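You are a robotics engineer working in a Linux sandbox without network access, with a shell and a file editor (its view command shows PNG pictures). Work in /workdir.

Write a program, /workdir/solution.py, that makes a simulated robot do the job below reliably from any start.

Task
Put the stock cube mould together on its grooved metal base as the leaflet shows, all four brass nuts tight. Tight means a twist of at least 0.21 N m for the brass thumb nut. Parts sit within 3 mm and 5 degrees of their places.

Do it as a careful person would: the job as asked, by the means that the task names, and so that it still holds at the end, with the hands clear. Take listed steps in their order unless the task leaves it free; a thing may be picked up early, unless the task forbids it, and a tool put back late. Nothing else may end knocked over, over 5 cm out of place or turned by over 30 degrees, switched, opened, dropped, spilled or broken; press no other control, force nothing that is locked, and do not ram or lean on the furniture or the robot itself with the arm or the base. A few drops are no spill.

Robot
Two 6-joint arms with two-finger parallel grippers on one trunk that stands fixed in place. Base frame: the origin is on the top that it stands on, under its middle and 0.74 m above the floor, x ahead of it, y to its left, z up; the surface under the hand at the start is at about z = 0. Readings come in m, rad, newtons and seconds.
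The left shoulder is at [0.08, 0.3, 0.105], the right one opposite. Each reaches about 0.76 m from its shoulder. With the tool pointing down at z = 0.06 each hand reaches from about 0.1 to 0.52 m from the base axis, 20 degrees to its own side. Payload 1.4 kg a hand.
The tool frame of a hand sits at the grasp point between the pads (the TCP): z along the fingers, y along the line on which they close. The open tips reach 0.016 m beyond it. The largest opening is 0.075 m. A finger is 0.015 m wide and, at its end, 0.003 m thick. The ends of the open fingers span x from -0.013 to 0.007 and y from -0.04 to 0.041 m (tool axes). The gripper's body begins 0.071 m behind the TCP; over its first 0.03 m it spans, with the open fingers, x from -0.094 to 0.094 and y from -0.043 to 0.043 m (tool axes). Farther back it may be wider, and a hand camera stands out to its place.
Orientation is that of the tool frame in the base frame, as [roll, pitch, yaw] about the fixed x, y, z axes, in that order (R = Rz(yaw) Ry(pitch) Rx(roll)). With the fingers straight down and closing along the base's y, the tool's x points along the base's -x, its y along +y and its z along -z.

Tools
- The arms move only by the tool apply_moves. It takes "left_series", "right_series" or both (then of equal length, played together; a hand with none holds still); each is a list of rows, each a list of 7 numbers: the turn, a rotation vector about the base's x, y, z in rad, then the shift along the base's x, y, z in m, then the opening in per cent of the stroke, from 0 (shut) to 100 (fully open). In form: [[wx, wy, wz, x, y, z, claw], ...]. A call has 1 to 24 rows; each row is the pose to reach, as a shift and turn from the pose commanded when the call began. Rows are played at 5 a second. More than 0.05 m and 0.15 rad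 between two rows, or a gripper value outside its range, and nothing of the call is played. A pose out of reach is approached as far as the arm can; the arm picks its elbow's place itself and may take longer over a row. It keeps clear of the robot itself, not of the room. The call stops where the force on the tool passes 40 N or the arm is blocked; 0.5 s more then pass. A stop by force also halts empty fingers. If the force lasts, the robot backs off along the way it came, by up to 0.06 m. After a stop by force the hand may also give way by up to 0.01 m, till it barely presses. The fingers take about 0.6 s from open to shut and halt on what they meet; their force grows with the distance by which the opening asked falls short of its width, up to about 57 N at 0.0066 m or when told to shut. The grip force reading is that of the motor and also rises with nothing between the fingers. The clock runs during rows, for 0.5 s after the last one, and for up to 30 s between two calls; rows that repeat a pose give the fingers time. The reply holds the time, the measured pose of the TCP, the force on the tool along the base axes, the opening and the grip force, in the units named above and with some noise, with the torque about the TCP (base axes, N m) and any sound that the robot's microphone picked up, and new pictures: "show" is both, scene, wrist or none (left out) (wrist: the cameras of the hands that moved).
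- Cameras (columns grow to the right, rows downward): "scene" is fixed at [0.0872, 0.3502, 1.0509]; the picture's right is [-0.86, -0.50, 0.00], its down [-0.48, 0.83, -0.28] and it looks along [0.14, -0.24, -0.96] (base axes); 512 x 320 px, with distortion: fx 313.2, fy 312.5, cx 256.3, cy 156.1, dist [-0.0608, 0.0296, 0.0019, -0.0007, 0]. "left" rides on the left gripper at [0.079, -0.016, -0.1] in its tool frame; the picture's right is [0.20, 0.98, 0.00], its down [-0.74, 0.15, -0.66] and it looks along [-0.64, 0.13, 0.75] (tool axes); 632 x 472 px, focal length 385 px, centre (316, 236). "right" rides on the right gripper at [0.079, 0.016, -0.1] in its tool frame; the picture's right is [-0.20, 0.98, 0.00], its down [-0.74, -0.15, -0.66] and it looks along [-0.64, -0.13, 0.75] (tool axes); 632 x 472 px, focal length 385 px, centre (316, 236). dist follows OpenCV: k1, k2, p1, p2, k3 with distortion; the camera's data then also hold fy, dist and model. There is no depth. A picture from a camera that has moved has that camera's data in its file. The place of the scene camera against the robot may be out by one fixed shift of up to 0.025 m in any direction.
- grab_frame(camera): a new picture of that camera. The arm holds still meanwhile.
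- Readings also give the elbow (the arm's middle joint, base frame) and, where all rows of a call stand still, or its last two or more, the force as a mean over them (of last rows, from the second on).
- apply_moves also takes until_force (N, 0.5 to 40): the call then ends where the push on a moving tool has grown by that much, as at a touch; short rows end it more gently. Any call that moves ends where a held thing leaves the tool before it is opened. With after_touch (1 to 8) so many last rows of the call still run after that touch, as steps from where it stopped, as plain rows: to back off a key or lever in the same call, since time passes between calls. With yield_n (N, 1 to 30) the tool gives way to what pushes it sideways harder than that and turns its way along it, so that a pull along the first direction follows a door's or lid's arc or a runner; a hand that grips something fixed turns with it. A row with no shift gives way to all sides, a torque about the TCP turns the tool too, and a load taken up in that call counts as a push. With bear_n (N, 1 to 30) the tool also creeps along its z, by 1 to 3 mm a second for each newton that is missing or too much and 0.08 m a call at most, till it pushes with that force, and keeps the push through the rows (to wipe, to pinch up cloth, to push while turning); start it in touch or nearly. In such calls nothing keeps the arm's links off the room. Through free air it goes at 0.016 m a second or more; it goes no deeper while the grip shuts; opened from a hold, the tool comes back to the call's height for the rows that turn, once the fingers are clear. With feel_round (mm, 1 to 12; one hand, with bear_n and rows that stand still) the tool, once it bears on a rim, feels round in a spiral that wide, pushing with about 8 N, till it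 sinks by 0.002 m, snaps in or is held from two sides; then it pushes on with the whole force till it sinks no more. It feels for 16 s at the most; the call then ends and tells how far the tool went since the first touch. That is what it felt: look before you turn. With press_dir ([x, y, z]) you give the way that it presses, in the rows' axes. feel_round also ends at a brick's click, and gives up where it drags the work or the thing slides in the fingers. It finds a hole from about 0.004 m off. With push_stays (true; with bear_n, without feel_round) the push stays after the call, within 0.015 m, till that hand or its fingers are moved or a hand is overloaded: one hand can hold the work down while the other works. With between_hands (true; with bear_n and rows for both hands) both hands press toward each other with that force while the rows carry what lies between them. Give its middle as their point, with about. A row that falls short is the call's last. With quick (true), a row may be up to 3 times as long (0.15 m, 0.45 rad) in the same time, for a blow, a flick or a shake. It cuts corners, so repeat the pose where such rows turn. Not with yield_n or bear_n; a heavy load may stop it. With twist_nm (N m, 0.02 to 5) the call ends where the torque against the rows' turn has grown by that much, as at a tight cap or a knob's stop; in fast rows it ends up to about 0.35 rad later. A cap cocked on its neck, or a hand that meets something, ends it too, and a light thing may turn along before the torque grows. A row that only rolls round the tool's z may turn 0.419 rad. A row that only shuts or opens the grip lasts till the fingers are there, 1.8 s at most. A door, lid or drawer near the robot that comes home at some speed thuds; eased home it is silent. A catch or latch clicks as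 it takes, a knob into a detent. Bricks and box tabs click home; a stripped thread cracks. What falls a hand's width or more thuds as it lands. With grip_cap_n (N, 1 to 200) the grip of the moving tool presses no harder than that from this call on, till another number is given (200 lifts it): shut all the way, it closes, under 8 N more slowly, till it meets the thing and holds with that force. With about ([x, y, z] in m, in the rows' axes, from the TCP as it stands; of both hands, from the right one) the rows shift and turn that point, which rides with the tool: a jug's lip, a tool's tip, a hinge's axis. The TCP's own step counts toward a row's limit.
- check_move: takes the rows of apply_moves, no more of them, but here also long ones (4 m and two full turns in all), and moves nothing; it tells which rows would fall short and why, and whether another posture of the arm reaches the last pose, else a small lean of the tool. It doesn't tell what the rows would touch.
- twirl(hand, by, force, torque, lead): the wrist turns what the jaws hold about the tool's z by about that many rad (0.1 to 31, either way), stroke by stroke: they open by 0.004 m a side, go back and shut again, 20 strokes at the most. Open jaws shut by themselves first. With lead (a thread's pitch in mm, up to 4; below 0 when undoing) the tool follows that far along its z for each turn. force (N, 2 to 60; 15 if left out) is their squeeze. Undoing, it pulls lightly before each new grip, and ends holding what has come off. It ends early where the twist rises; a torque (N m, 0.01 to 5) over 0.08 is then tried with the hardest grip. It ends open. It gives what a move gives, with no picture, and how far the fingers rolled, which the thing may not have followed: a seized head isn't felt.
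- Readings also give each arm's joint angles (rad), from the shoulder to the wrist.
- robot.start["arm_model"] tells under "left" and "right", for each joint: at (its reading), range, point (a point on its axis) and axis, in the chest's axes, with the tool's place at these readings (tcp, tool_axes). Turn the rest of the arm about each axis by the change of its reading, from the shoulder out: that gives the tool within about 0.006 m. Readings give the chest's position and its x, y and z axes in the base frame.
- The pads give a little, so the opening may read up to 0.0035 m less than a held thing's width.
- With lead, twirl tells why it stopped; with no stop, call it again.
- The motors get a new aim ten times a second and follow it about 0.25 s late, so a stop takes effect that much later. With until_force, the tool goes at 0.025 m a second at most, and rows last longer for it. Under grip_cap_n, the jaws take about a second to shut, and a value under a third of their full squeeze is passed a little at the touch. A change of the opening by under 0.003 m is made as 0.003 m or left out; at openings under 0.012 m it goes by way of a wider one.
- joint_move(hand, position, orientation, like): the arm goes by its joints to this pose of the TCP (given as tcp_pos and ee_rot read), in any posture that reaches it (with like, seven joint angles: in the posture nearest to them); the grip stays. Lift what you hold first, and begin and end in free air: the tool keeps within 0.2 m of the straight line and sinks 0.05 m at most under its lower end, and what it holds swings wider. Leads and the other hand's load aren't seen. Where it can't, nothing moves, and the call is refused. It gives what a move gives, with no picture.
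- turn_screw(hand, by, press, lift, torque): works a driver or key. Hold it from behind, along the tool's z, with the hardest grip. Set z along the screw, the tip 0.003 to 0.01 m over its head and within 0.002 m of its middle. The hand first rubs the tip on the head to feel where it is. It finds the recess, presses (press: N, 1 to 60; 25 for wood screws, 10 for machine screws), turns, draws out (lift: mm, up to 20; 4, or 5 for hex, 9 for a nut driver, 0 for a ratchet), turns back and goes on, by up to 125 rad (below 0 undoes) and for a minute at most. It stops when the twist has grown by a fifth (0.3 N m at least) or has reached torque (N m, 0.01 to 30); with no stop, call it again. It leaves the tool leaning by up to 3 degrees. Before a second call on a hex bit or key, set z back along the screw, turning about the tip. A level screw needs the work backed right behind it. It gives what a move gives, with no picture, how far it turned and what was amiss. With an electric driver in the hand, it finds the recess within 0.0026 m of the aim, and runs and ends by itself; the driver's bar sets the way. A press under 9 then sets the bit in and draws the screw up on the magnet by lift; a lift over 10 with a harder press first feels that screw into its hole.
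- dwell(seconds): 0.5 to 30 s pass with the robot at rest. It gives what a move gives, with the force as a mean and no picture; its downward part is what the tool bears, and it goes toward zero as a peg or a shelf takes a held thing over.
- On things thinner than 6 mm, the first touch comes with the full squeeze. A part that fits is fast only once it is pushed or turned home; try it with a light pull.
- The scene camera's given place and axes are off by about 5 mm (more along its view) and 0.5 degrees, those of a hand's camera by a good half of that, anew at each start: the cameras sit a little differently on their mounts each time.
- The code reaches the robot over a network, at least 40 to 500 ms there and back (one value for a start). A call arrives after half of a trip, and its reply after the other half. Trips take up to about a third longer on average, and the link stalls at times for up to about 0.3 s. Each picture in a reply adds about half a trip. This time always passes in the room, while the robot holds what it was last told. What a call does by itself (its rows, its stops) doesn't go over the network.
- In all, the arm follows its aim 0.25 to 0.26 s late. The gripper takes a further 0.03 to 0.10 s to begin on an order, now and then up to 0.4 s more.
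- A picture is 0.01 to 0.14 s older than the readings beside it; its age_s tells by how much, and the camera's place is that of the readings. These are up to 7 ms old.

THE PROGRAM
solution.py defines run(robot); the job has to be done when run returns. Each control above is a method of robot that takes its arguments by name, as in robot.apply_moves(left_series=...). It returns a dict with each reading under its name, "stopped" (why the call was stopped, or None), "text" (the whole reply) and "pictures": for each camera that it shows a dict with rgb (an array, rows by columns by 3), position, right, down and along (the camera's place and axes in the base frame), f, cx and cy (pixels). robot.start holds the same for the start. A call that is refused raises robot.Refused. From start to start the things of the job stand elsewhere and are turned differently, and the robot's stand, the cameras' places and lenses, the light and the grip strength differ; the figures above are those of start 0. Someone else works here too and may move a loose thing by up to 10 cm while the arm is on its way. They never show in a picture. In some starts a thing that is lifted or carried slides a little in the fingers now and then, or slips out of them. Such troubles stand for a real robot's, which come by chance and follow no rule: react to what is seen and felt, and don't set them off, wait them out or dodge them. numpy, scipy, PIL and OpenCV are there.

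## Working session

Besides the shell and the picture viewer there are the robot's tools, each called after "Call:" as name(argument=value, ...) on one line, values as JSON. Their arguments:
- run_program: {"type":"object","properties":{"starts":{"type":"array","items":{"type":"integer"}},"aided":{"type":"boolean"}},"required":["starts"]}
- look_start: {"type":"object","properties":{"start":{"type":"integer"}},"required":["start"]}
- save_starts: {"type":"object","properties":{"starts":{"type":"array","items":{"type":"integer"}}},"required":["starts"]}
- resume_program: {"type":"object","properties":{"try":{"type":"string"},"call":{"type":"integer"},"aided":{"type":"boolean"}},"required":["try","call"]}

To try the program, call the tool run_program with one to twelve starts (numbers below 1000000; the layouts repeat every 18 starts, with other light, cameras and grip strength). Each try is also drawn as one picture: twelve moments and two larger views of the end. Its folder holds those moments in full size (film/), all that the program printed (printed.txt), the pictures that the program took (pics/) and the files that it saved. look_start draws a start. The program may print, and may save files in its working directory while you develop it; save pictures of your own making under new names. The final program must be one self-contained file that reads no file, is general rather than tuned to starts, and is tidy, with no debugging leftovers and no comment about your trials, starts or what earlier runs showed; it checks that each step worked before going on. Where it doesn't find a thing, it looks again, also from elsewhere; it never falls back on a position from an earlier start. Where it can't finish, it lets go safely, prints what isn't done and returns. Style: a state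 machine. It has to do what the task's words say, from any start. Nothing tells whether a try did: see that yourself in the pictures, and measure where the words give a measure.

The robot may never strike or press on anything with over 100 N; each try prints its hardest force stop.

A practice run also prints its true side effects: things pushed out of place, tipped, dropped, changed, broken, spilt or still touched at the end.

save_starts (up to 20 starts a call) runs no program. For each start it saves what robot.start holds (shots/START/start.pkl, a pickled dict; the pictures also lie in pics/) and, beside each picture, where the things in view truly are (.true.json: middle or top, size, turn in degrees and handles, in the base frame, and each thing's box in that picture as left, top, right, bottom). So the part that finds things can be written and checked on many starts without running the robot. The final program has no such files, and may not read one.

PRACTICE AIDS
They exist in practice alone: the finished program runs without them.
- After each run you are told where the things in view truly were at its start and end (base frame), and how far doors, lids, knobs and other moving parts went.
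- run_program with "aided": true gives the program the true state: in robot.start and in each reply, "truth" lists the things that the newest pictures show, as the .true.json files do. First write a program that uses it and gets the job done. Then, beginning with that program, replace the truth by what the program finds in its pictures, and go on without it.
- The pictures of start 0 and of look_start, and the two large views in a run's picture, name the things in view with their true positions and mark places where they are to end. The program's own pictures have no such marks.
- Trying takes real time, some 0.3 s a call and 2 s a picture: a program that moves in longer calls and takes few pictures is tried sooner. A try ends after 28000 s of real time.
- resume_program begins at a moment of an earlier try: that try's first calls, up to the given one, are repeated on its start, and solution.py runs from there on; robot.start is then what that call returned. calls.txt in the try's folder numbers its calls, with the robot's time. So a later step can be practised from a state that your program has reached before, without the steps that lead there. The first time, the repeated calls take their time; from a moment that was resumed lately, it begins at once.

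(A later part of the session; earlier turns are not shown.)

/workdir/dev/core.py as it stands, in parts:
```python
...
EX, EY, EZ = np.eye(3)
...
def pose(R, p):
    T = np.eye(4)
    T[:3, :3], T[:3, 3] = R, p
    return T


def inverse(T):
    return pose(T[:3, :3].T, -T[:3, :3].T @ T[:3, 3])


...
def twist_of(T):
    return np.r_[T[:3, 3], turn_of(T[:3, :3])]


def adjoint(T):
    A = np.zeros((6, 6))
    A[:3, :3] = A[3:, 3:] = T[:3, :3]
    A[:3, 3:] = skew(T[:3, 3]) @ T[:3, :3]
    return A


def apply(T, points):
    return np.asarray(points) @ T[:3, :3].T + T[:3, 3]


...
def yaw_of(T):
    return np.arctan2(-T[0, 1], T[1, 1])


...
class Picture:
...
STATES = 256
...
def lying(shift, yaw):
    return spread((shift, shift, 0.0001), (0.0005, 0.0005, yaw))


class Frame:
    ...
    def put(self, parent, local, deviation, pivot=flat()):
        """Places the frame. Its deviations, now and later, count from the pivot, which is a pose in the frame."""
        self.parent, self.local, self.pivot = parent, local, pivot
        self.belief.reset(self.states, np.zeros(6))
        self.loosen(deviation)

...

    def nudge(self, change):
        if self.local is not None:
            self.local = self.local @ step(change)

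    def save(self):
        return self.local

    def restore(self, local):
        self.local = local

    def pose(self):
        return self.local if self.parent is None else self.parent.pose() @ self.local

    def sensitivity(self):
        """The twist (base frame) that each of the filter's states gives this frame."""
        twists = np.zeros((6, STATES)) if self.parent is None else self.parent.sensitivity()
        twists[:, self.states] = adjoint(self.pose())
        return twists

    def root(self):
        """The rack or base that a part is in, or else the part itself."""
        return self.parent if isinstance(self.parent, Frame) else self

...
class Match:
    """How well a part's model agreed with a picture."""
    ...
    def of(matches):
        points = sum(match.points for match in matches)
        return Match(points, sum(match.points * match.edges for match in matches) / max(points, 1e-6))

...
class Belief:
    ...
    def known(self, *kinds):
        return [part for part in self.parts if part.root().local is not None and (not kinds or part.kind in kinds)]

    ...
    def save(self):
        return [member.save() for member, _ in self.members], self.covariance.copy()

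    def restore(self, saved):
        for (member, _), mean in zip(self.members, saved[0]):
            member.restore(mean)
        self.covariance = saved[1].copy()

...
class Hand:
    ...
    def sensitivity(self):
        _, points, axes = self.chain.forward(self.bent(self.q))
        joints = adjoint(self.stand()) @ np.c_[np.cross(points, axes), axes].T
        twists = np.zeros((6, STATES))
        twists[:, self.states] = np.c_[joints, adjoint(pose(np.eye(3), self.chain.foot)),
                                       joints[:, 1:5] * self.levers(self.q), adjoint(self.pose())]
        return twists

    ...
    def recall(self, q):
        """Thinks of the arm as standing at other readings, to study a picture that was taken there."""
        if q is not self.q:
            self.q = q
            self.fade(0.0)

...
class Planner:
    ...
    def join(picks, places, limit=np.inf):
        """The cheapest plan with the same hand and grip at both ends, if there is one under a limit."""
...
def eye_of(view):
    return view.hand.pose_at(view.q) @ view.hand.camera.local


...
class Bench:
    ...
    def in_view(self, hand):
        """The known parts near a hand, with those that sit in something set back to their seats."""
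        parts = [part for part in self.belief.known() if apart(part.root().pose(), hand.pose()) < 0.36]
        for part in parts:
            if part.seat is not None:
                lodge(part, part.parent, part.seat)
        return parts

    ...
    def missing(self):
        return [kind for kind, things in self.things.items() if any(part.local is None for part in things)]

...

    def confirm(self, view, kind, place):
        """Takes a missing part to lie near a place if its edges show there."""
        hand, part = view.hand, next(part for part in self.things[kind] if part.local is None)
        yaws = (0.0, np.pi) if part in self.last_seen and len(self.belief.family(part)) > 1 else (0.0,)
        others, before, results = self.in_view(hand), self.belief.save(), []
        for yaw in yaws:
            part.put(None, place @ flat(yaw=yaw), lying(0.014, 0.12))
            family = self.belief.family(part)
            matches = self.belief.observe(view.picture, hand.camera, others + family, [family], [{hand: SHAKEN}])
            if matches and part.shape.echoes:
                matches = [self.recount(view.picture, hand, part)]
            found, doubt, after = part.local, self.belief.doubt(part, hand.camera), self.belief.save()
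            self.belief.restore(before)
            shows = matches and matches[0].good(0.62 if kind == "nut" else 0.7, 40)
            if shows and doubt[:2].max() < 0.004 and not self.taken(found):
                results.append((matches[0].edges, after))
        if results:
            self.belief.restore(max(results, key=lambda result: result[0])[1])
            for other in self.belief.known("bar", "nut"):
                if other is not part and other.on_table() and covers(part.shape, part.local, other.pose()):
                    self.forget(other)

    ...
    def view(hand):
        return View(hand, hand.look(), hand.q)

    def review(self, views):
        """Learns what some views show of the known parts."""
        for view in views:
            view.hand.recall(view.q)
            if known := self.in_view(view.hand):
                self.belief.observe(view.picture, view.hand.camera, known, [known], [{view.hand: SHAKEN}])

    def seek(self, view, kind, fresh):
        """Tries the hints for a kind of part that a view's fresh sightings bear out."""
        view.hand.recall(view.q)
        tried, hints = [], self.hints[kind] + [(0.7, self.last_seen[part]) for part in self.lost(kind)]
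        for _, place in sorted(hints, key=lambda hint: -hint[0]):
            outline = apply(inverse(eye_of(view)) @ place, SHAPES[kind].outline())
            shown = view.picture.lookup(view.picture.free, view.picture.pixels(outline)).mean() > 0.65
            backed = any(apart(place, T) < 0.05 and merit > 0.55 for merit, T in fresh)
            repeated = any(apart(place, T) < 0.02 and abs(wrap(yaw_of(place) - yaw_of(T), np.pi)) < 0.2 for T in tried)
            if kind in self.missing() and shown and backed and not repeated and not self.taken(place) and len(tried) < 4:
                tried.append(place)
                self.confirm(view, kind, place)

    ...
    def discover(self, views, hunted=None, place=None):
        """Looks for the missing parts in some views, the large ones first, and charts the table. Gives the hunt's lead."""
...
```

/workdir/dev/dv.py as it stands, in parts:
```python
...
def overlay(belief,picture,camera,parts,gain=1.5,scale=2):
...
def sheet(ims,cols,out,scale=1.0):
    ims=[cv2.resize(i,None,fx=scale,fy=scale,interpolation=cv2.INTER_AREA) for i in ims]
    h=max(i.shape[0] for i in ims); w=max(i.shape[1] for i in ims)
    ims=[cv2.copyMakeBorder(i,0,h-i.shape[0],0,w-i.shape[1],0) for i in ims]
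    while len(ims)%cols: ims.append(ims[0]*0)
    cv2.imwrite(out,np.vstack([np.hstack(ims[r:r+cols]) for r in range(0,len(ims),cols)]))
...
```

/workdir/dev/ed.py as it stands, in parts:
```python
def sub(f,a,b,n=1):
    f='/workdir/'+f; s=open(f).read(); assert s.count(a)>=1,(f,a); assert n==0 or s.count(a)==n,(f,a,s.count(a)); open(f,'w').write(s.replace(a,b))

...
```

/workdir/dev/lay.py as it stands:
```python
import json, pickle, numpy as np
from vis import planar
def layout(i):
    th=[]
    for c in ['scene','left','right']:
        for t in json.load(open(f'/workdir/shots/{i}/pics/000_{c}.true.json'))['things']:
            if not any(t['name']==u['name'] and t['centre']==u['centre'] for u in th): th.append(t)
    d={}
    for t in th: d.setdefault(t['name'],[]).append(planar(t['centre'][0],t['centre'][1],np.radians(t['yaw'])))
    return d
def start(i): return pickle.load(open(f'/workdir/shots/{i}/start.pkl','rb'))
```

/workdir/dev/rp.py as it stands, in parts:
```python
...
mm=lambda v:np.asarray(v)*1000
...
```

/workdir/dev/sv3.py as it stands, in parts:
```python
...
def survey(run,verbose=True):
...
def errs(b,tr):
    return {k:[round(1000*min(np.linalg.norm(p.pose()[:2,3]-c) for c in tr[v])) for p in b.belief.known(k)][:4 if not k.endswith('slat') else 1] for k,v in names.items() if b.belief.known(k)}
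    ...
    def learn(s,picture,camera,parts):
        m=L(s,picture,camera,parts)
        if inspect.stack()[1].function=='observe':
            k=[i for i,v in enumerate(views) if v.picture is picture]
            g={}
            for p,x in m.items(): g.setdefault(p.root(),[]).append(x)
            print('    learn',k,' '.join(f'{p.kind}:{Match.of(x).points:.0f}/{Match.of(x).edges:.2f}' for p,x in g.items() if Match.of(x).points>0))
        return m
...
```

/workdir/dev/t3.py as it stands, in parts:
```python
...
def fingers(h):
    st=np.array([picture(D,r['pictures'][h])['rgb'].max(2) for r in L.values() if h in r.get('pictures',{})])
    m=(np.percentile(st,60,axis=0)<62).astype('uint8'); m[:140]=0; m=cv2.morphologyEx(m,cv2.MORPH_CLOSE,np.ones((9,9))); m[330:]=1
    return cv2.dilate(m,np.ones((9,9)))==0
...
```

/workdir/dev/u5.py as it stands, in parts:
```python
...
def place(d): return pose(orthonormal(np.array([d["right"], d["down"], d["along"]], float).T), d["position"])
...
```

```bash
cd /workdir/dev && cat > sv4.py <<'EOF'
from sv3 import *
j,tr,views=survey(sys.argv[1]); b=j.bench
b.discover(views)
ims=[]
for k in map(int,sys.argv[2:]):
    v=views[k]; v.hand.recall(v.q)
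    print(k, mm(eye_of(v)[:3,3]))
    b.review([v])
    ims.append(overlay(b.belief,v.picture,v.hand.camera,b.in_view(v.hand),1.2,1.5))
sheet(ims,2,'/tmp/sv4.png')
for h in b.hands: print(h.side, mm(twist_of(h.fingers.local)), mm(twist_of(inverse(inverse(pose(Rotation.from_euler("xyz", j.robot.start[h.side + "_ee_rot"]).as_matrix(), j.robot.start[h.side + "_tcp_pos"])) @ Picture(j.robot.start["pictures"][h.side]).place)@h.camera.local)))
EOF
OMP_NUM_THREADS=1 python3 sv4.py 035_start411 7 8 9 10
```

```text
7 [  40.1 -229.4  253.2]
8 [  68.  -231.4  251.5]
9 [  97.6 -251.6  252.3]
10 [ 118.2 -275.5  253.4]
left [ 0.  -0.  -0.  -0.1 -0.   0.1] [0.4 0.6 5.7 0.7 0.9 0.3]
right [-0.   0.   0.   0.1  0.  -0.1] [ 2.   1.2 -4.2 -2.1 -0.5  0.2]
```

View /tmp/sv4.png

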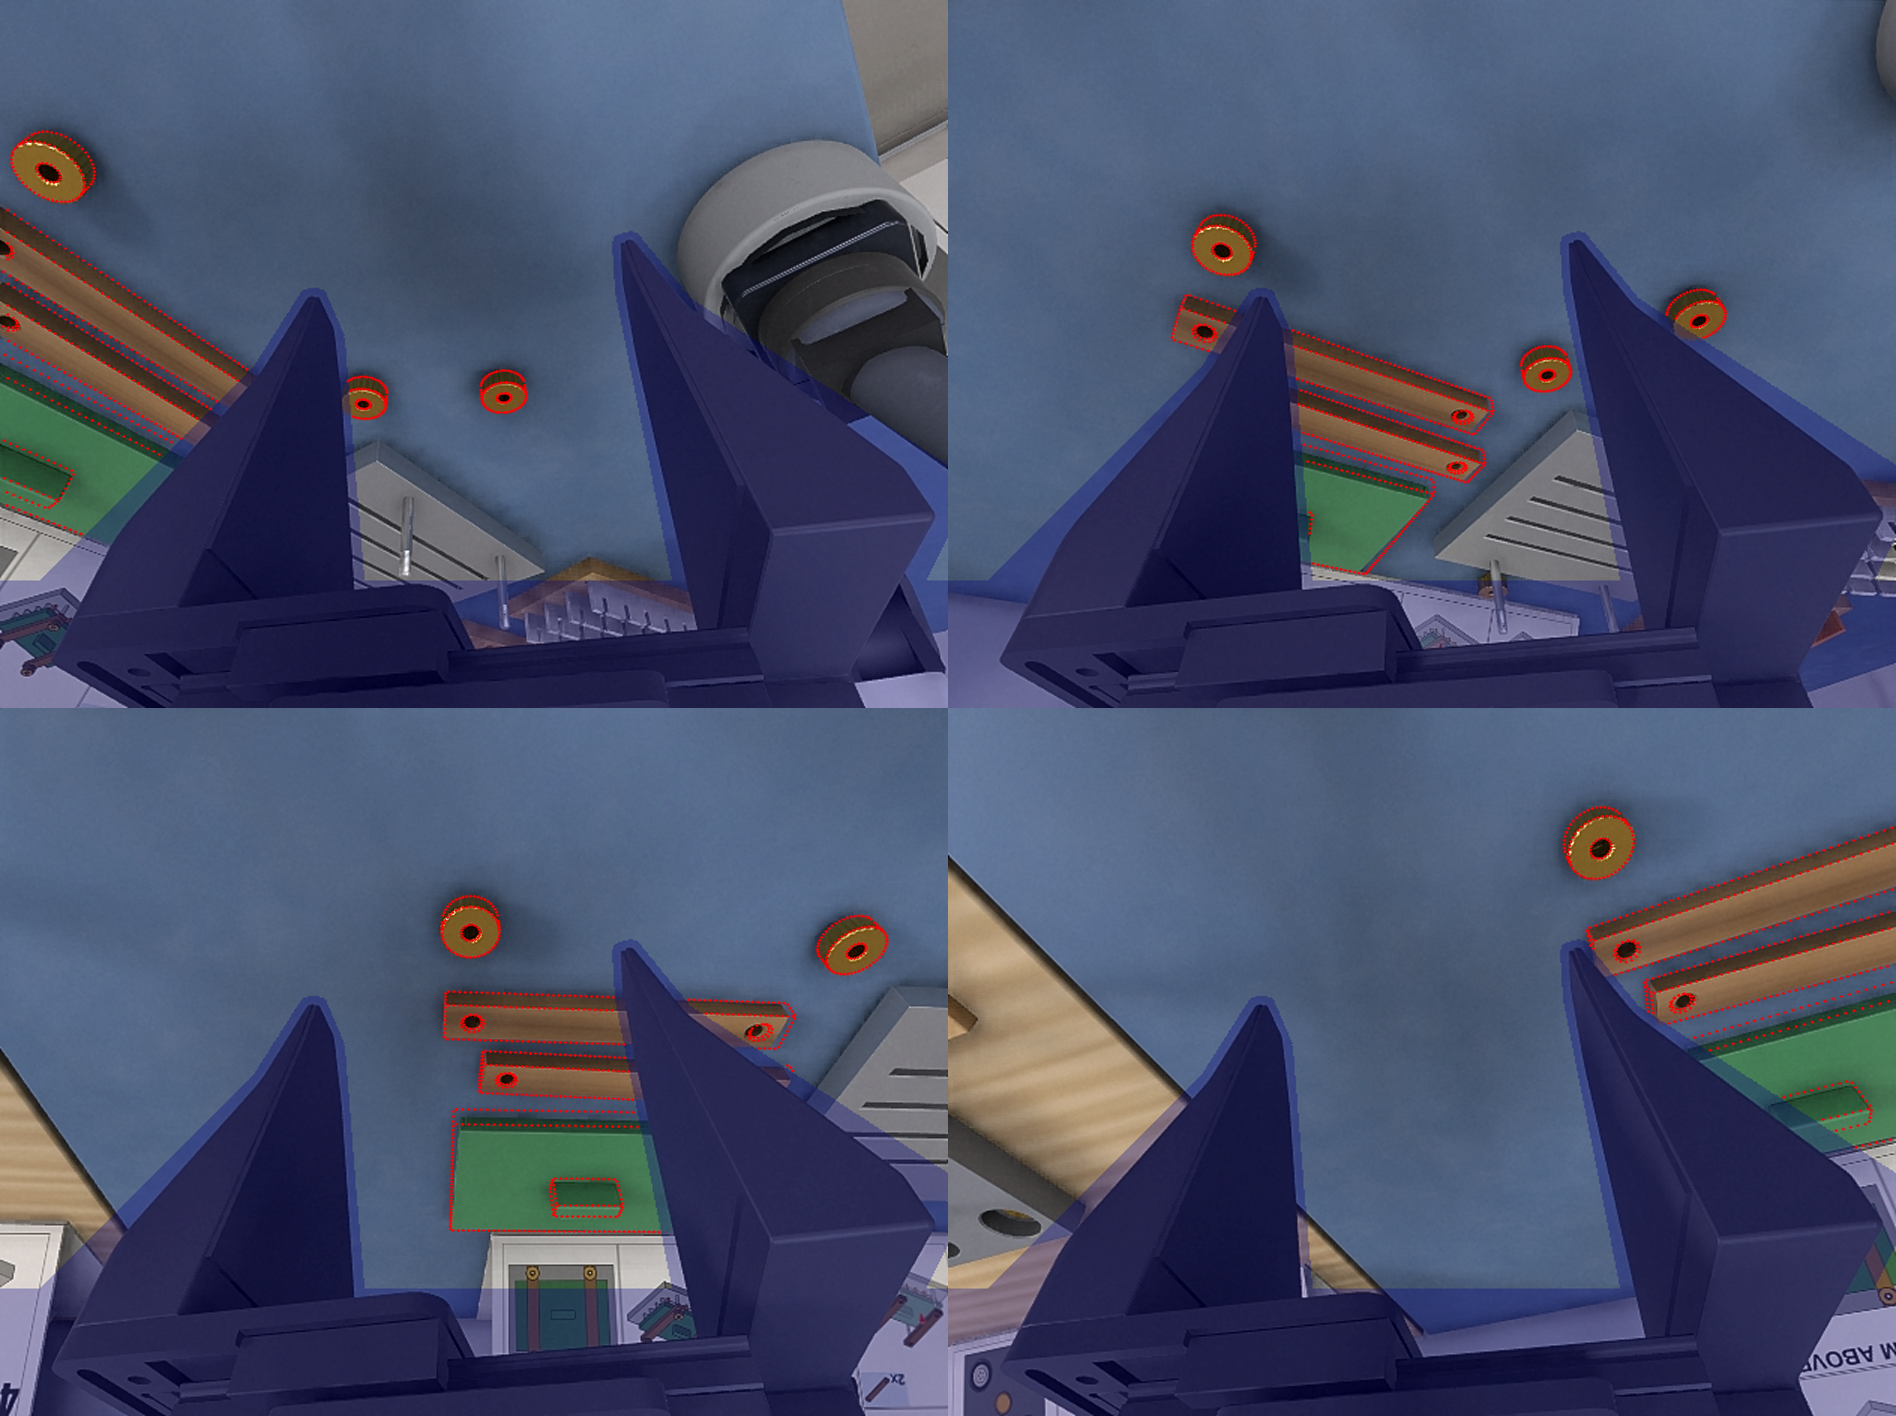

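```bash
cd /workdir/dev && cat > sv5.py <<'EOF'
from sv3 import *
import glob,os
for run in sys.argv[1:]:
    t=time.time()
    try: j,tr,views=survey(run)
    except Exception as e: print(run,'skip',repr(e)[:60]); continue
    b=j.bench
    if len(views)<14: print(run,'skip',len(views)); continue
    C=Bench.confirm; firsts=[]
    O=Belief.observe; last=[None]
    def observe(s,*a,**k):
        r=O(s,*a,**k); last[0]=r; return r
    def confirm(s,view,kind,*a):
        n=len(s.belief.known()); C(s,view,kind,*a)
        if len(s.belief.known())>n: firsts.append(f'{view.hand.side[0]}:{kind[:2]}{100*last[0][0].edges:.0f}')
    Bench.confirm=confirm; Belief.observe=observe
    b.discover(views)
    Bench.confirm=C; Belief.observe=O
    t=time.time()-t
    e=errs(b,tr) if tr else {}
    q={}
    for v in views:
        v.hand.recall(v.q); parts=b.in_view(v.hand)
        if parts:
            sv=b.belief.save(); m=b.belief.learn(v.picture,v.hand.camera,parts); b.belief.restore(sv)
            g={}
            for p,x in m.items(): g.setdefault(p.root(),[]).append(x)
            for p,x in g.items():
                if Match.of(x).points>40: q.setdefault(v.hand.side[0],[]).append(Match.of(x).edges)
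    print(run,f'{t:.0f}s','err',max([0]+sum(e.values(),[])),' '.join(f'{s} {np.mean(x):.2f}/{min(x):.2f}' for s,x in q.items()),'|',' '.join(firsts),b.missing(),flush=True)
EOF
ls -d ../runs/0{28,29,32,35}_* | xargs -n1 basename > /tmp/list; wc -l /tmp/list; ls -d ../runs/02[0-7]_* | xargs -n1 basename | tr '\n' ' '
(OMP_NUM_THREADS=1 python3 sv5.py $(awk 'NR%2==0' /tmp/list) > /tmp/sv5a.txt 2>&1 &) ; OMP_NUM_THREADS=1 timeout 560 python3 sv5.py $(awk 'NR%2==1' /tmp/list) > /tmp/sv5b.txt 2>&1; sleep 15; sort /tmp/sv5a.txt /tmp/sv5b.txt
```

```text
42 /tmp/list
020_start10 020_start11 020_start12 020_start2 020_start4 020_start5 020_start6 020_start7 020_start8 020_start9 022_start13 022_start16 022_start22 022_start26 023_start8 024_start8 025_start108 025_start109 025_start110 025_start111 025_start112 025_start113 025_start114 025_start115 025_start119 025_start121 025_start122 025_start123 026_start180 026_start181 026_start183 026_start184 026_start185 026_start186 026_start187 026_start188 026_start190 026_start194 026_start195 026_start197 027_start186 027_start187 027_start190 027_start195 027_start197 027_start213 028_start195 20s err 79 l 0.87/0.56 r 0.84/0.41 | l:ba90 r:li78 l:lo90 r:ba85 r:ba93 r:nu92 r:nu88 l:nu92 l:nu85 ['cross rack']
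028_start220 21s err 183 l 0.87/0.85 r 0.90/0.85 | r:ba88 r:li88 l:lo87 r:ba92 r:ba94 r:nu90 r:nu90 r:nu90 r:nu91 ['cross rack']
028_start222 20s err 217 l 0.94/0.91 r 0.86/0.80 | r:ba85 r:li87 r:cr91 r:lo84 r:ba88 r:ba83 r:nu90 r:nu88 r:nu87 r:nu87 []
028_start223 18s err 113 l 0.83/0.80 r 0.86/0.76 | r:ba85 r:li85 l:lo78 l:ba83 r:ba87 r:nu85 r:nu85 r:nu92 r:nu88 ['cross rack']
028_start224 20s err 132 l 0.87/0.73 r 0.86/0.73 | l:ba87 r:li88 l:lo87 r:ba89 r:ba85 r:nu85 r:nu88 r:nu85 ['cross rack', 'nut']
028_start226 22s err 126 l 0.77/0.60 r 0.83/0.62 | r:li81 l:cr81 l:lo82 r:ba89 r:ba89 r:nu89 r:nu88 r:nu89 r:nu84 ['base']
028_start232 22s err 123 l 0.89/0.87 r 0.85/0.75 | r:ba85 r:li86 l:cr89 l:lo88 r:ba87 r:ba90 r:nu85 r:nu89 r:nu86 r:nu90 []
028_start233 21s err 64 l 0.87/0.82 r 0.88/0.83 | r:ba87 r:li87 l:cr88 l:lo89 r:ba91 l:ba89 r:nu92 r:nu89 r:nu90 r:nu89 []
029_start306 skip FileNotFoundError(2, 'No such file or directory')
029_start307 skip FileNotFoundError(2, 'No such file or directory')
029_start310 skip FileNotFoundError(2, 'No such file or directory')
029_start311 skip FileNotFoundError(2, 'No such file or directory')
029_start312 skip FileNotFoundError(2, 'No such file or directory')
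029_start313 skip FileNotFoundError(2, 'No such file or directory')
029_start314 skip FileNotFoundError(2, 'No such file or directory')
029_start316 skip FileNotFoundError(2, 'No such file or directory')
029_start319 skip FileNotFoundError(2, 'No such file or directory')
029_start321 skip FileNotFoundError(2, 'No such file or directory')
029_start322 skip FileNotFoundError(2, 'No such file or directory')
029_start323 skip FileNotFoundError(2, 'No such file or directory')
032_start362 skip FileNotFoundError(2, 'No such file or directory')
032_start364 skip FileNotFoundError(2, 'No such file or directory')
032_start365 skip FileNotFoundError(2, 'No such file or directory')
032_start366 skip FileNotFoundError(2, 'No such file or directory')
032_start367 skip FileNotFoundError(2, 'No such file or directory')
032_start368 skip FileNotFoundError(2, 'No such file or directory')
032_start369 skip FileNotFoundError(2, 'No such file or directory')
032_start370 skip FileNotFoundError(2, 'No such file or directory')
032_start371 skip FileNotFoundError(2, 'No such file or directory')
032_start372 skip FileNotFoundError(2, 'No such file or directory')
032_start373 skip FileNotFoundError(2, 'No such file or directory')
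032_start376 skip FileNotFoundError(2, 'No such file or directory')
035_start197 29s err 165 l 0.78/0.50 r 0.76/0.05 | r:ba86 r:li82 l:cr81 l:lo79 r:ba85 r:ba79 r:nu83 r:nu88 r:nu86 l:nu84 []
035_start316 20s err 124 l 0.86/0.74 r 0.85/0.64 | r:li81 l:cr88 l:lo88 r:ba87 r:ba91 r:nu90 r:nu90 r:nu89 r:nu89 ['base']
035_start370 25s err 121 l 0.84/0.72 r 0.81/0.67 | l:cr84 l:lo87 r:ba86 r:ba79 r:nu81 r:nu85 r:nu83 r:nu82 ['base', 'lid']
035_start411 21s err 27 l 0.78/0.37 r 0.79/0.51 | l:ba89 r:li72 l:lo90 r:ba74 r:ba81 r:nu84 r:nu88 r:nu83 l:nu87 ['cross rack']
035_start414 23s err 247 l 0.85/0.78 r 0.80/0.58 | l:ba83 r:li79 l:lo86 r:ba80 r:ba83 r:nu85 l:nu83 l:nu81 l:nu85 ['cross rack']
035_start415 22s err 302 l 0.86/0.82 r 0.88/0.82 | l:ba87 r:li87 l:cr84 l:lo82 r:ba90 r:ba87 r:nu88 r:nu88 l:nu86 ['nut']
035_start417 22s err 75 l 0.87/0.82 r 0.90/0.80 | r:ba89 r:li91 l:cr90 l:lo85 r:ba92 r:ba92 r:nu89 r:nu91 r:nu89 r:nu92 []
035_start423 20s err 153 l 0.90/0.86 r 0.88/0.75 | l:ba93 r:li85 l:cr91 l:lo89 r:ba93 r:ba92 r:nu88 r:nu86 r:nu85 r:nu88 []
035_start426 22s err 131 l 0.84/0.78 r 0.80/0.72 | r:ba83 r:li79 l:lo85 r:ba82 r:ba82 r:nu77 r:nu80 r:nu83 r:nu79 ['cross rack']
035_start428 24s err 202 l 0.91/0.88 r 0.84/0.76 | l:ba89 r:li79 l:lo91 l:ba92 r:ba83 r:nu87 r:nu87 r:nu86 r:nu83 ['cross rack']
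```

```bash
cd /workdir/dev && OMP_NUM_THREADS=1 python3 sv.py 035_start417 & cd /workdir/dev && OMP_NUM_THREADS=1 python3 sv3.py 035_start197 | cut -c1-250 | head -120; wait
```

```text
035_start417 22s {'base': [3], 'lid': [3], 'bar': [2, 1], 'nut': [75, 2, 1, 2], 'long slat': [2, 2, 2, 2], 'cross slat': [1, 1, 2, 2, 2, 2]} [] []
{'mould base': [[399.0, -4.0]], 'long slat': [[251.0, 241.0], [191.0, 238.0], [221.0, 239.0], [281.0, 242.0]], 'cross slat': [[459.0, 290.0], [455.0, 226.0], [454.0, 194.0], [457.0, 258.0]], 'mould lid': [[440.0, -262.0]], 'clamp bar': [[201.0, -369.
    learn [8] base:408/0.86
confirm OK {'base': [13]} [  1.  -1.  -3. -16. -37.  14.  -5.  -7.   0.   6.   1.  -1.]
    learn [1] base:402/0.87
review OK {'base': [7]} [ -0.   0.  -3. -23. -41.   7.  -7.  -7.   1.   1.   1.   2.]
    learn [8] base:407/0.86
review OK {'base': [7]} [ -0.   1.  -3. -23. -41.   7.  -7.  -7.   1.   2.   1.   2.]
    learn [10] base:79/0.84 lid:139/0.82
confirm OK {'base': [9], 'lid': [9]} [  0.  -1.  -4. -23. -49.  18.  -7.  -9.  -0.  -4.  -4.   4.]
    learn [8] base:407/0.86 lid:76/0.57
review OK {'base': [9], 'lid': [9]} [  0.  -1.  -4. -23. -50.  18.  -7.  -9.   0.  -5.  -4.   4.]
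    learn [9] base:168/0.85 lid:119/0.85
review OK {'base': [8], 'lid': [8]} [  0.   1.  -4. -24. -50.  15.  -7.  -9.   1.  -4.  -4.   3.]
    learn [10] base:81/0.83 lid:138/0.81
review OK {'base': [8], 'lid': [8]} [ -0.   1.  -4. -24. -51.  15.  -7.  -9.   1.  -5.  -4.   2.]
    learn [11] lid:70/0.77
    learn [11] lid:71/0.79
review OK {'base': [8], 'lid': [8]} [ -0.   1.  -3. -25. -51.  13.  -7.  -9.   1.  -5.  -4.   1.]
    learn [3] cross rack:653/0.34
    learn [3] cross rack:687/0.35
confirm no {'base': [8], 'lid': [8], 'cross slat': [79]} [ -0.   1.  -3. -25. -51.  13.  -7.  -9.   1.  -5.  -4.   1.]
    learn [2] base:90/0.80 cross rack:587/0.36
    learn [2] base:89/0.79 cross rack:585/0.36
confirm no {'base': [8], 'lid': [8], 'cross slat': [75]} [ -0.   1.  -3. -25. -51.  13.  -7.  -9.   1.  -5.  -4.   1.]
    learn [2] base:89/0.82 cross rack:589/0.81
confirm OK {'base': [7], 'lid': [7], 'cross slat': [7]} [  2.   1.  -4. -25. -52.  11.  -8. -10.   1.  -5.  -5.   4.]
    learn [1] base:414/0.84 cross rack:350/0.87
review OK {'base': [6], 'lid': [7], 'cross slat': [7]} [  1.   1.  -4. -25. -52.  11.  -8.  -9.   1.  -5.  -5.   4.]
    learn [2] base:89/0.84 cross rack:592/0.81
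review OK {'base': [6], 'lid': [7], 'cross slat': [7]} [  1.   1.  -4. -25. -52.  11.  -8.  -9.   1.  -5.  -5.   4.]
    learn [3] cross rack:584/0.85
review OK {'base': [6], 'lid': [6], 'cross slat': [6]} [  1.   1.  -4. -25. -52.  11.  -8.  -9.   1.  -5.  -5.   5.]
    learn [4] cross rack:176/0.86
review OK {'base': [6], 'lid': [6], 'cross slat': [6]} [  1.   1.  -4. -25. -52.  11.  -8.  -9.   1.  -5.  -5.   5.]
    learn [2] base:90/0.84 cross rack:587/0.80 long rack:996/0.79
    learn [2] base:90/0.84 cross rack:584/0.80 long rack:994/0.79
confirm OK {'base': [5], 'lid': [6], 'long slat': [4], 'cross slat': [6]} [  0.   1.  -4. -25. -52.  11.  -8.  -9.   1.  -5.  -5.   5.]
    learn [0] base:89/0.79 long rack:630/0.80
review OK {'base': [5], 'lid': [6], 'long slat': [4], 'cross slat': [6]} [  0.   1.  -4. -25. -52.  11.  -8.  -9.   1.  -5.  -5.   5.]
    learn [1] base:412/0.81 cross rack:349/0.87 long rack:993/0.76
    learn [1] base:400/0.84 cross rack:347/0.86 long rack:992/0.78
review OK {'base': [5], 'lid': [6], 'long slat': [4], 'cross slat': [6]} [  0.   2.  -4. -25. -52.  11.  -8.  -9.   1.  -5.  -5.   6.]
    learn [2] base:90/0.84 cross rack:587/0.80 long rack:996/0.79
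    learn [2] base:90/0.84 cross rack:587/0.80 long rack:996/0.79
review OK {'base': [5], 'lid': [6], 'long slat': [4], 'cross slat': [6]} [  0.   2.  -4. -25. -52.  11.  -8.  -9.   1.  -5.  -5.   6.]
    learn [3] cross rack:584/0.85 long rack:937/0.82
review OK {'base': [5], 'lid': [6], 'long slat': [4], 'cross slat': [6]} [  0.   2.  -4. -25. -52.  11.  -8.  -9.   1.  -5.  -5.   6.]
    learn [4] cross rack:174/0.87 long rack:425/0.83
review OK {'base': [5], 'lid': [6], 'long slat': [4], 'cross slat': [6]} [  0.   2.  -4. -25. -52.  11.  -8.  -9.   1.  -5.  -5.   6.]
    learn [7] base:152/0.81
review OK {'base': [5], 'lid': [5], 'long slat': [4], 'cross slat': [6]} [ -0.   2.  -4. -26. -54.   6.  -8.  -9.   1.  -7.  -4.   3.]
    learn [11] lid:71/0.80
    learn [11] lid:71/0.80
review OK {'base': [5], 'lid': [5], 'long slat': [3], 'cross slat': [6]} [ -1.   2.  -4. -26. -54.   5.  -8.  -9.   1.  -7.  -4.   3.]
    learn [11] lid:71/0.79 bar:223/0.85
confirm OK {'base': [5], 'lid': [5], 'bar': [3], 'long slat': [3], 'cross slat': [6]} [ -1.   2.  -3. -27. -54.   4.  -8.  -8.   1.  -7.  -5.   2.]
    learn [11] lid:71/0.79 bar:223/0.85 bar:137/0.51
    learn [11] lid:71/0.80 bar:223/0.85 bar:139/0.51
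confirm OK {'base': [5], 'lid': [5], 'bar': [4, 338], 'long slat': [3], 'cross slat': [6]} [ -1.   2.  -3. -27. -54.   4.  -8.  -8.   1.  -7.  -5.   2.]
    learn [9] base:167/0.85 lid:118/0.85 bar:135/0.87 bar:115/0.79
    learn [9] base:166/0.85 lid:118/0.86 bar:135/0.88 bar:115/0.78
confirm OK {'base': [5], 'lid': [5], 'bar': [4, 58], 'long slat': [3], 'cross slat': [6]} [ -1.   3.  -3. -27. -55.  -0.  -8.  -8.   1.  -6.  -5.  -1.]
    learn [0] base:95/0.77 long rack:630/0.78 bar:162/0.49
    learn [0] base:96/0.78 long rack:629/0.78 bar:162/0.50
review OK {'base': [5], 'lid': [5], 'bar': [4, 58], 'long slat': [4], 'cross slat': [6]} [ -1.   3.  -3. -27. -55.  -0.  -8.  -8.   1.  -6.  -5.  -1.]
    learn [1] base:412/0.82 cross rack:349/0.87 long rack:994/0.76 bar:110/0.59
    learn [1] base:413/0.82 cross rack:350/0.87 long rack:994/0.77 bar:111/0.59
review OK {'base': [5], 'lid': [5], 'bar': [4, 59], 'long slat': [3], 'cross slat': [5]} [ -1.   3.  -3. -27. -55.  -0.  -8.  -8.   1.  -6.  -5.  -0.]
    learn [2] base:90/0.81 cross rack:587/0.80 long rack:996/0.79 bar:116/0.38
    learn [2] base:91/0.79 cross rack:590/0.80 long rack:995/0.78 bar:116/0.60
review OK {'base': [5], 'lid': [5], 'bar': [4, 59], 'long slat': [4], 'cross slat': [5]} [ -1.   3.  -3. -27. -55.  -0.  -8.  -8.   1.  -6.  -5.  -0.]
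    learn [3] cross rack:584/0.85 long rack:935/0.82
review OK {'base': [5], 'lid': [5], 'bar': [4, 59], 'long slat': [3], 'cross slat': [5]} [ -1.   3.  -3. -27. -55.  -0.  -8.  -8.   1.  -6.  -5.  -0.]
    learn [4] cross rack:174/0.86 long rack:424/0.83
review OK {'base': [5], 'lid': [5], 'bar': [4, 59], 'long slat': [3], 'cross slat': [5]} [ -1.   3.  -3. -27. -55.  -0.  -8.  -8.   1.  -6.  -5.  -0.]
    learn [7] base:151/0.83 bar:145/0.33
    learn [7] base:152/0.83 bar:145/0.33
review OK {'base': [4], 'lid': [5], 'bar': [4, 58], 'long slat': [3], 'cross slat': [5]} [ -2.   3.  -3. -28. -56.  -3.  -8.  -8.   1.  -7.  -5.  -1.]
    learn [8] base:407/0.82 lid:79/0.69 bar:83/0.83 bar:207/0.47
    learn [8] base:407/0.80 lid:78/0.77 bar:83/0.84 bar:207/0.48
review OK {'base': [4], 'lid': [5], 'bar': [4, 58], 'long slat': [3], 'cross slat': [5]} [ -2.   3.  -3. -28. -56.  -6.  -8.  -8.   1.  -7.  -5.  -3.]
    learn [9] base:167/0.86 lid:118/0.86 bar:135/0.88 bar:113/0.78
review OK {'base': [4], 'lid': [5], 'bar': [4, 58], 'long slat': [3], 'cross slat': [5]} [ -2.   4.  -3. -28. -57.  -6.  -8.  -8.   2.  -6.  -5.  -4.]
    learn [10] base:84/0.82 lid:139/0.82 bar:223/0.84 bar:68/0.05
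    learn [10] base:84/0.81 lid:139/0.82 bar:223/0.86 bar:68/0.05
review OK {'base': [4], 'lid': [5], 'bar': [4, 58], 'long slat': [3], 'cross slat': [5]} [ -3.   4.  -2. -28. -57.  -7.  -8.  -8.   1.  -6.  -5.  -4.]
    learn [11] lid:71/0.79 bar:223/0.85
review OK {'base': [4], 'lid': [5], 'bar': [4, 58], 'long slat': [3], 'cross slat': [5]} [ -3.   4.  -2. -28. -57.  -8.  -8.  -8.   1.  -6.  -6.  -4.]
    learn [12] lid:2/0.40 bar:126/0.86
review OK {'base': [4], 'lid': [5], 'bar': [4, 58], 'long slat': [3], 'cross slat': [5]} [ -3.   4.  -2. -28. -57.  -9.  -8.  -8.   2.  -5.  -6.  -5.]
    learn [13] bar:75/0.82
review OK {'base': [4], 'lid': [5], 'bar': [4, 58], 'long slat': [3], 'cross slat': [5]} [ -3.   5.  -2. -29. -56. -10.  -8.  -8.   2.  -5.  -6.  -5.]
    learn [10] base:84/0.82 lid:139/0.82 bar:223/0.85 bar:68/0.05 nut:84/0.83
confirm OK {'base': [4], 'lid': [5], 'bar': [4, 58], 'nut': [165], 'long slat': [3], 'cross slat': [5]} [ -3.   5.  -2. -29. -57. -10.  -8.  -8.   2.  -5.  -6.  -6.]
    learn [10] base:84/0.82 lid:139/0.82 bar:223/0.85 bar:68/0.05 nut:84/0.83 nut:80/0.88
confirm OK {'base': [4], 'lid': [5], 'bar': [4, 58], 'nut': [165, 103], 'long slat': [3], 'cross slat': [5]} [ -3.   4.  -2. -29. -57. -10.  -8.  -8.   1.  -5.  -6.  -6.]
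    learn [10] base:84/0.82 lid:139/0.82 bar:223/0.85 bar:68/0.05 nut:84/0.82 nut:80/0.88 nut:85/0.16
    learn [10] base:84/0.82 lid:139/0.82 bar:223/0.86 bar:68/0.05 nut:84/0.83 nut:80/0.88 nut:84/0.83
confirm OK {'base': [4], 'lid': [5], 'bar': [4, 58], 'nut': [165, 102, 165], 'long slat': [3], 'cross slat': [5]} [ -4.   4.  -2. -29. -56. -10.  -8.  -7.   1.  -5.  -6.  -5.]
    learn [10] base:84/0.82 lid:139/0.82 bar:223/0.85 bar:68/0.05 nut:84/0.82 nut:80/0.88 nut:79/0.08
    learn [10] base:84/0.82 lid:139/0.82 bar:223/0.86 bar:68/0.05 nut:84/0.82 nut:80/0.88 nut:77/0.16
confirm no {'base': [4], 'lid': [5], 'bar': [4, 58], 'nut': [165, 103, 202], 'long slat': [3], 'cross slat': [5]} [ -3.   4.  -2. -29. -57. -10.  -8.  -8.   1.  -5.  -6.  -6.]
    learn [8] base:407/0.81 lid:79/0.72 bar:83/0.84 bar:207/0.48 nut:69/0.78 nut:84/0.76 nut:85/0.11
    learn [8] base:407/0.80 lid:78/0.77 bar:83/0.85 bar:207/0.48 nut:69/0.77 nut:85/0.76 nut:37/0.46
confirm no {'base': [4], 'lid': [5], 'bar': [4, 58], 'nut': [165, 103, 34], 'long slat': [3], 'cross slat': [5]} [ -3.   4.  -2. -29. -57. -10.  -8.  -8.   1.  -5.  -6.  -6.]
    learn [8] base:407/0.81 lid:79/0.73 bar:83/0.84 bar:207/0.48 nut:68/0.78 nut:85/0.76 nut:85/0.26
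    learn [8] base:407/0.80 lid:78/0.78 bar:83/0.84 bar:207/0.48 nut:64/0.77 nut:85/0.77 nut:67/0.78
confirm OK {'base': [4], 'lid': [5], 'bar': [4, 58], 'nut': [165, 102, 164], 'long slat': [3], 'cross slat': [5]} [ -4.   4.  -2. -29. -57. -10.  -8.  -7.   1.  -5.  -6.  -5.]
    learn [8] base:407/0.81 lid:79/0.72 bar:83/0.84 bar:207/0.48 nut:69/0.77 nut:84/0.76 nut:85/0.00
    learn [8] base:407/0.80 lid:78/0.77 bar:83/0.85 bar:207/0.48 nut:69/0.77 nut:85/0.76 nut:83/0.11
confirm no {'base': [4], 'lid': [5], 'bar': [4, 58], 'nut': [165, 103, 202], 'long slat': [3], 'cross slat': [5]} [ -3.   4.  -2. -29. -57. -10.  -8.  -8.   1.  -5.  -6.  -6.]
    learn [9] base:167/0.85 lid:118/0.86 bar:135/0.88 bar:113/0.78 nut:85/0.73 nut:79/0.81 nut:85/0.86
confirm OK {'base': [4], 'lid': [5], 'bar': [4, 58], 'nut': [165, 103, 4], 'long slat': [3], 'cross slat': [5]} [ -3.   5.  -2. -29. -57. -10.  -8.  -8.   2.  -5.  -6.  -6.]
    learn [9] base:167/0.85 lid:118/0.86 bar:135/0.88 bar:113/0.78 nut:85/0.74 nut:79/0.82 nut:80/0.86 nut:85/0.20
    learn [9] base:167/0.85 lid:118/0.86 bar:135/0.88 bar:113/0.79 nut:85/0.75 nut:79/0.82 nut:85/0.86 nut:85/0.87
confirm OK {'base': [5], 'lid': [5], 'bar': [5, 59], 'nut': [166, 103, 5, 5], 'long slat': [4], 'cross slat': [6]} [ -2.   4.  -1. -29. -57. -10.  -7.  -9.   2.  -5.  -6.  -7.]
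    learn [9] base:167/0.85 lid:118/0.86 bar:135/0.88 bar:113/0.78 nut:80/0.74 nut:79/0.81 nut:85/0.86 nut:85/0.20
    learn [9] base:167/0.85 lid:118/0.86 bar:135/0.88 bar:114/0.78 nut:78/0.75 nut:79/0.82 nut:85/0.86 nut:84/0.26
confirm no {'base': [4], 'lid': [5], 'bar': [4, 58], 'nut': [165, 103, 4, 139], 'long slat': [3], 'cross slat': [5]} [ -3.   5.  -2. -29. -57. -10.  -8.  -8.   2.  -5.  -6.  -6.]
    learn [9] base:167/0.85 lid:118/0.86 bar:135/0.88 bar:113/0.77 nut:85/0.74 nut:79/0.82 nut:85/0.86 nut:84/0.07
```

```bash
cd /workdir/dev && cat > sv6.py <<'EOF'
from sv3 import *
j,tr,views=survey(sys.argv[1]); b=j.bench
C=Bench.confirm
def confirm(s,view,kind,place):
    if kind=='lid':
        print('place',mm(place[:2,3]),yaw_of(place), [mm(c) for c in tr['mould lid']])
        part=s.things['lid'][0]; sv=s.belief.save()
        for k in range(12):
            part.put(None,place,lying(0.014,0.12))
            m=s.belief.learn(view.picture,view.hand.camera,[part])[part]
            print(k,f'{m.points:.0f} {m.edges:.2f}',mm(part.pose()[:2,3]),mm(view.hand.errors[:12]).round(), mm(twist_of(inverse(view.hand.camera.pose())@part.pose())))
            s.belief.restore(sv)
        raise SystemExit
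    C(s,view,kind,place)
Bench.confirm=confirm
b.discover(views)
EOF
OMP_NUM_THREADS=1 python3 sv6.py 035_start411; cat ../src/50_table.py | sed -n 1,60p; grep -n "def lid_shape" -A16 ../src/10_shapes.py
```

```text
place [ 418. -126.] 1.7016960206944711 [array([ 461., -136.])]
0 153 0.72 [ 431.9 -121.8] [  1.  -1.  -5. -26.   4.  -0.  -8.   0.   0.   0.  -6.   0.] [   78.3    79.2   424.1 -2375.8   -23.5    -6.7]
1 166 0.75 [ 432.  -117.3] [  1.  -3.  -5. -29. -16.   4.  -8.  -4.  -1.   4.  -4.  -0.] [   80.6    79.8   426.3 -2375.9   -68.8   -58.6]
2 153 0.72 [ 431.9 -121.8] [  1.  -1.  -5. -26.   4.  -0.  -8.   0.   0.   1.  -6.   0.] [   78.3    79.2   424.1 -2375.8   -23.6    -6.9]
3 155 0.74 [ 432.9 -121.5] [  1.  -1.  -5. -27.   3.   0.  -8.  -0.   0.   1.  -6.   0.] [   78.2    79.5   425.2 -2374.5   -21.5    -8.5]
4 153 0.72 [ 431.8 -121.9] [  1.  -1.  -5. -26.   4.  -0.  -8.   0.   0.   0.  -6.   0.] [   78.3    79.2   424.  -2376.    -23.6    -6.7]
5 168 0.75 [ 434.5 -116.6] [  1.  -1.  -5. -30. -16.   3.  -9.  -4.   0.   4.  -7.  -0.] [   80.2    80.6   429.7 -2374.3   -66.1   -58.3]
6 166 0.75 [ 432.  -117.3] [  1.  -3.  -5. -29. -16.   4.  -8.  -4.  -1.   4.  -4.  -0.] [   80.6    79.8   426.3 -2375.9   -68.9   -58.7]
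7 166 0.75 [ 432.  -117.3] [  1.  -3.  -5. -29. -16.   4.  -8.  -4.  -1.   4.  -5.  -0.] [   80.6    79.8   426.3 -2375.9   -68.9   -58.7]
8 166 0.75 [ 431.9 -117.3] [  1.  -3.  -5. -29. -16.   4.  -8.  -4.  -1.   4.  -4.  -0.] [   80.6    79.8   426.3 -2375.9   -68.9   -58.7]
9 166 0.75 [ 432.  -117.3] [  1.  -3.  -5. -29. -16.   4.  -8.  -4.  -1.   4.  -4.  -0.] [   80.6    79.8   426.3 -2375.9   -68.8   -58.7]
10 166 0.75 [ 432.  -117.3] [  1.  -3.  -5. -29. -16.   4.  -8.  -4.  -1.   4.  -4.  -0.] [   80.6    79.8   426.3 -2375.9   -68.8   -58.6]
11 166 0.75 [ 431.9 -117.3] [  1.  -3.  -5. -29. -16.   4.  -8.  -4.  -1.   4.  -4.  -0.] [   80.6    79.8   426.3 -2375.9   -68.8   -58.7]


# ----------------------------------------------------------------------------------------------
# The table seen from above: where parts seem to lie, and where there is room
# ----------------------------------------------------------------------------------------------

CELL = 0.004
CORNER = np.array([-0.12, -0.76])
CELLS = np.stack(np.meshgrid(np.arange(206), np.arange(380), indexing="ij"), -1) * CELL + CORNER
# For each thing that lies on the table: how many there are, and how much of it each colour may cover.
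LOOKS = {"base": (1, {GREY: 1.0, DARK: 0.15}), "lid": (1, {GREEN: 1.0}),
         "cross rack": (1, {ORANGE: 0.8, WOOD: 0.55, BRASS: 0.3}), "long rack": (1, {WOOD: 0.7, GREY: 0.5, DARK: 0.25}),
         "bar": (2, {WOOD: 1.0, ORANGE: 0.5}), "nut": (4, {BRASS: 1.0, ORANGE: 0.3, WOOD: 0.3})}


def overhead(picture, eye, height):
    """The picture's colour shares on a level plane; zero where it doesn't see that plane well."""
    points = np.dstack([CELLS, np.full(CELLS.shape[:2], height)])
    local = apply(inverse(eye), points)
    steep = (local[..., 2] > 0.05) & (np.linalg.norm(CELLS - eye[:2, 3], axis=2) < 2.4 * eye[2, 3])
    return (picture.lookup(picture.colours(), picture.pixels(local)) * steep[..., None]).astype(np.float32)


def stencils(kind, yaw, cell):
    """Weights for the cells that a part covers and for those round it."""
    length, width, height = SHAPES[kind].size
    count = int((np.hypot(length, width) / 2 + 0.025) / cell)
    offsets = np.stack(np.meshgrid(*[np.arange(-count, count + 1) * cell] * 2, indexing="ij"), -1) @ turn(EZ * yaw)[:2, :2]
    if kind == "nut":
        outside = np.linalg.norm(offsets, axis=2) - NUT_RADIUS
    else:
        outside = (np.abs(offsets) - (length / 2, width / 2)).max(2)
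    inner, outer = np.clip(-outside / CELL, 0, 1), np.clip(2 - np.abs(outside - 0.008 - height / 3) / CELL, 0, 1)
    return (inner / inner.sum()).astype(np.float32), (outer / outer.sum()).astype(np.float32)


def sightings(picture, eye, kind, caps):
    """Where things of a kind seem to lie: their merits and poses, the best first."""
    scale = 1 if kind in ("bar", "nut") else 2
    shares, cells = (cv2.resize(layers, None, fx=1 / scale, fy=1 / scale, interpolation=cv2.INTER_LINEAR)
                     for layers in (overhead(picture, eye, 0.7 * SHAPES[kind].size[2]), CELLS))
    own = shares[..., list(caps)]
    if (own.sum(2) > 0.5).sum() < 6:
        return []
    seen = shares.sum(2)
    rows, columns = (slice(max(0, k.min() - 12), k.max() + 12) for k in np.nonzero(seen))
    inside = np.dstack([seen, own])[rows, columns]
    outside = np.dstack([seen, seen - shares[..., TABLE] + 2 * own.sum(2)])[rows, columns]
    yaws = np.linspace(0, np.pi, {"nut": 1, "bar": 36}.get(kind, 24), endpoint=False)
    merits = []
    for yaw in yaws:
        inner, outer = (cv2.filter2D(layers, -1, stencil, borderType=cv2.BORDER_CONSTANT)
                        for layers, stencil in zip((inside, outside), stencils(kind, yaw, scale * CELL)))
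        cover = np.minimum(inner[..., 1:] / (0.85 * inner[..., :1] + 0.15), list(caps.values())).sum(2)
        merits.append(cover - (outer[..., 1] / 3 + 0.15 * (1 - outer[..., 0])) / (0.85 * outer[..., 0] + 0.15))
    merit, best = np.max(merits, 0), np.argmax(merits, 0)
    cells, found = cells[rows, columns], []
    while merit.max() > 0.4 and len(found) < LOOKS[kind][0] + 2:
        at = np.unravel_index(merit.argmax(), merit.shape)
        place = flat(*cells[at], 0, yaws[best[at]])
176:def lid_shape():
177-    shape = Shape((0.191, 0.131, LID_TOP), GREEN)
178-    shape.box((-0.0949, -0.0649, 0.0003), (0.0949, 0.0649, LID_TOP - 0.0001))
179-    shape.box((-0.023, -0.007, LID_TOP), (0.023, 0.007, 0.035), weight=0.7)
180-    return shape
181-
182-
183-def bar_shape():
184-    shape = Shape((0.19, 0.024, 0.012), WOOD, 0.003)
185-    shape.box((-0.0949, -0.0119, 0), (0.0949, 0.0119, 0.0118))
186-    shape.solids[0, 1, 2] = under_chamfer = 0.0108
187-    shape.edges[np.abs(shape.edges[:, 0]) > 0.0945, 12] *= 1.5
188-    shape.echoes = [0.006 * k * EX for k in range(-10, 11) if k]
189-    for x in (-STUD_Y, STUD_Y):
190-        shape.ring(x, 0, 0.012, 0.0062, 14, rim=False, weight=0.5)
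191-        shape.ring(x, 0, under_chamfer, 0.005, 14, rim=False, funnel=np.pi / 4)
192-    return shape
```

```bash
cd /workdir/dev && ls -d ../runs/0{20,22,25,26,27,28,31,35}_* | xargs -n1 basename | awk -F_ '!s[$2]++' > /tmp/list; wc -l /tmp/list; mkdir -p /tmp/v0 && cp core.py rp.py dv.py rec.py sv.py sv3.py sv5.py lay.py /tmp/v0/ && cd /tmp/v0 && (OMP_NUM_THREADS=1 nohup python3 sv5.py $(cat /tmp/list) > /tmp/sv5_v0.txt 2>&1 &) ; cd /workdir && cp -r src dev/src_035b && python3 - <<'EOF'
import sys; sys.path.insert(0,'dev')
from ed import sub
sub('src/30_belief.py','''    def nudge(self, change):
        if self.local is not None:''','''    def tie(self, camera):
        """Lets a place on the table that was worked out from a camera's picture share that camera's errors."""
        twists = adjoint(inverse(self.local)) @ camera.sensitivity()
        ray = apply(inverse(self.local), camera.pose()[:3, 3])
        mixing = np.eye(STATES)
        mixing[self.states] += np.r_[twists[:3] - np.outer(ray / ray[2], twists[2]), np.outer(EZ, twists[5])]
        self.belief.covariance = mixing @ self.belief.covariance @ mixing.T

    def nudge(self, change):
        if self.local is not None:''')
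sub('src/70_bench.py','''    def confirm(self, view, kind, place):
        """Takes a missing part to lie near a place if its edges show there."""''','''    def confirm(self, view, kind, place, own):
        """Takes a missing part to lie near a place if its edges show there. The place may be the view's own sighting."""''')
sub('src/70_bench.py','''lying(0.014, 0.12))
''','''lying(0.014, 0.12))
            if own:
                part.tie(hand.camera)
''')
sub('src/70_bench.py','self.confirm(view, kind, place)','self.confirm(view, kind, place, any(place is T for _, T in fresh))')
EOF
python3 dev/build.py; cd dev; OMP_NUM_THREADS=1 python3 sv3.py 035_start411 | cut -c1-200 | grep -v "^    learn" | awk 'NR<12 || NR%5==0'
```

```text
60 /tmp/list
{'mould base': [[368.0, 110.0]], 'long slat': [[231.0, 359.0], [260.0, 367.0], [288.0, 376.0], [317.0, 384.0]], 'cross slat': [[474.0, 395.0], [481.0, 364.0], [488.0, 333.0], [460.0, 457.0]], 'mould l
confirm OK {'base': [10]} [0. 0. 0. 0. 0. 0. 0. 0. 0. 0. 0. 0.]
review OK {'base': [2]} [0. 0. 0. 0. 0. 0. 0. 0. 0. 0. 0. 0.]
review OK {'base': [2]} [0. 0. 0. 0. 0. 0. 0. 0. 0. 0. 0. 0.]
review OK {'base': [2]} [0. 0. 0. 0. 0. 0. 0. 0. 0. 0. 0. 0.]
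review OK {'base': [3]} [0. 0. 0. 0. 0. 0. 0. 0. 0. 0. 0. 0.]
review no {'base': [3]} [0. 0. 0. 0. 0. 0. 0. 0. 0. 0. 0. 0.]
confirm OK {'base': [3], 'lid': [30]} [  0.  -0.  -6. -39. -13.  -0. -11.  -2.   1.   4.  -4.   0.]
review OK {'base': [3], 'lid': [22]} [  0.   2.  -7. -57. -32.  41. -15.  -7.   2. -10.   2.   1.]
review OK {'base': [3], 'lid': [25]} [  0.  -1.  -7. -57. -34.  32. -15.  -7.   1. -12.  -0.   1.]
review OK {'base': [3], 'lid': [24]} [  0.  -1.  -7. -55. -34.  36. -15.  -7.   1. -12.  -1.   1.]
review OK {'base': [3], 'lid': [24], 'long slat': [3]} [  0.  -1.  -7. -55. -34.  36. -15.  -7.   1. -12.  -1.   1.]
confirm OK {'base': [2], 'lid': [23], 'bar': [14], 'long slat': [3]} [  0.   0.  -8. -56. -36.  40. -15.  -8.   2. -11.  -0.   1.]
review OK {'base': [1], 'lid': [2], 'bar': [1, 1], 'long slat': [2]} [ -3.  -0.  -8. -54. -26.  78. -13.  -8.   2.  -5.   3. -16.]
review OK {'base': [1], 'lid': [2], 'bar': [1, 1], 'long slat': [2]} [ -2.   1.  -8. -56. -27.  83. -14.  -8.   3.  -5.   4. -14.]
confirm OK {'base': [1], 'lid': [3], 'bar': [1, 1], 'nut': [2], 'long slat': [1]} [  2.  -1.  -9. -55. -23. 101. -14. -10.   2.  -4.   8.  -3.]
review OK {'base': [1], 'lid': [2], 'bar': [1, 1], 'nut': [2, 1, 2, 1], 'long slat': [2]} [  1.  -1.  -9. -55. -22. 101. -14.  -9.   2.  -4.   8.  -4.]
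```

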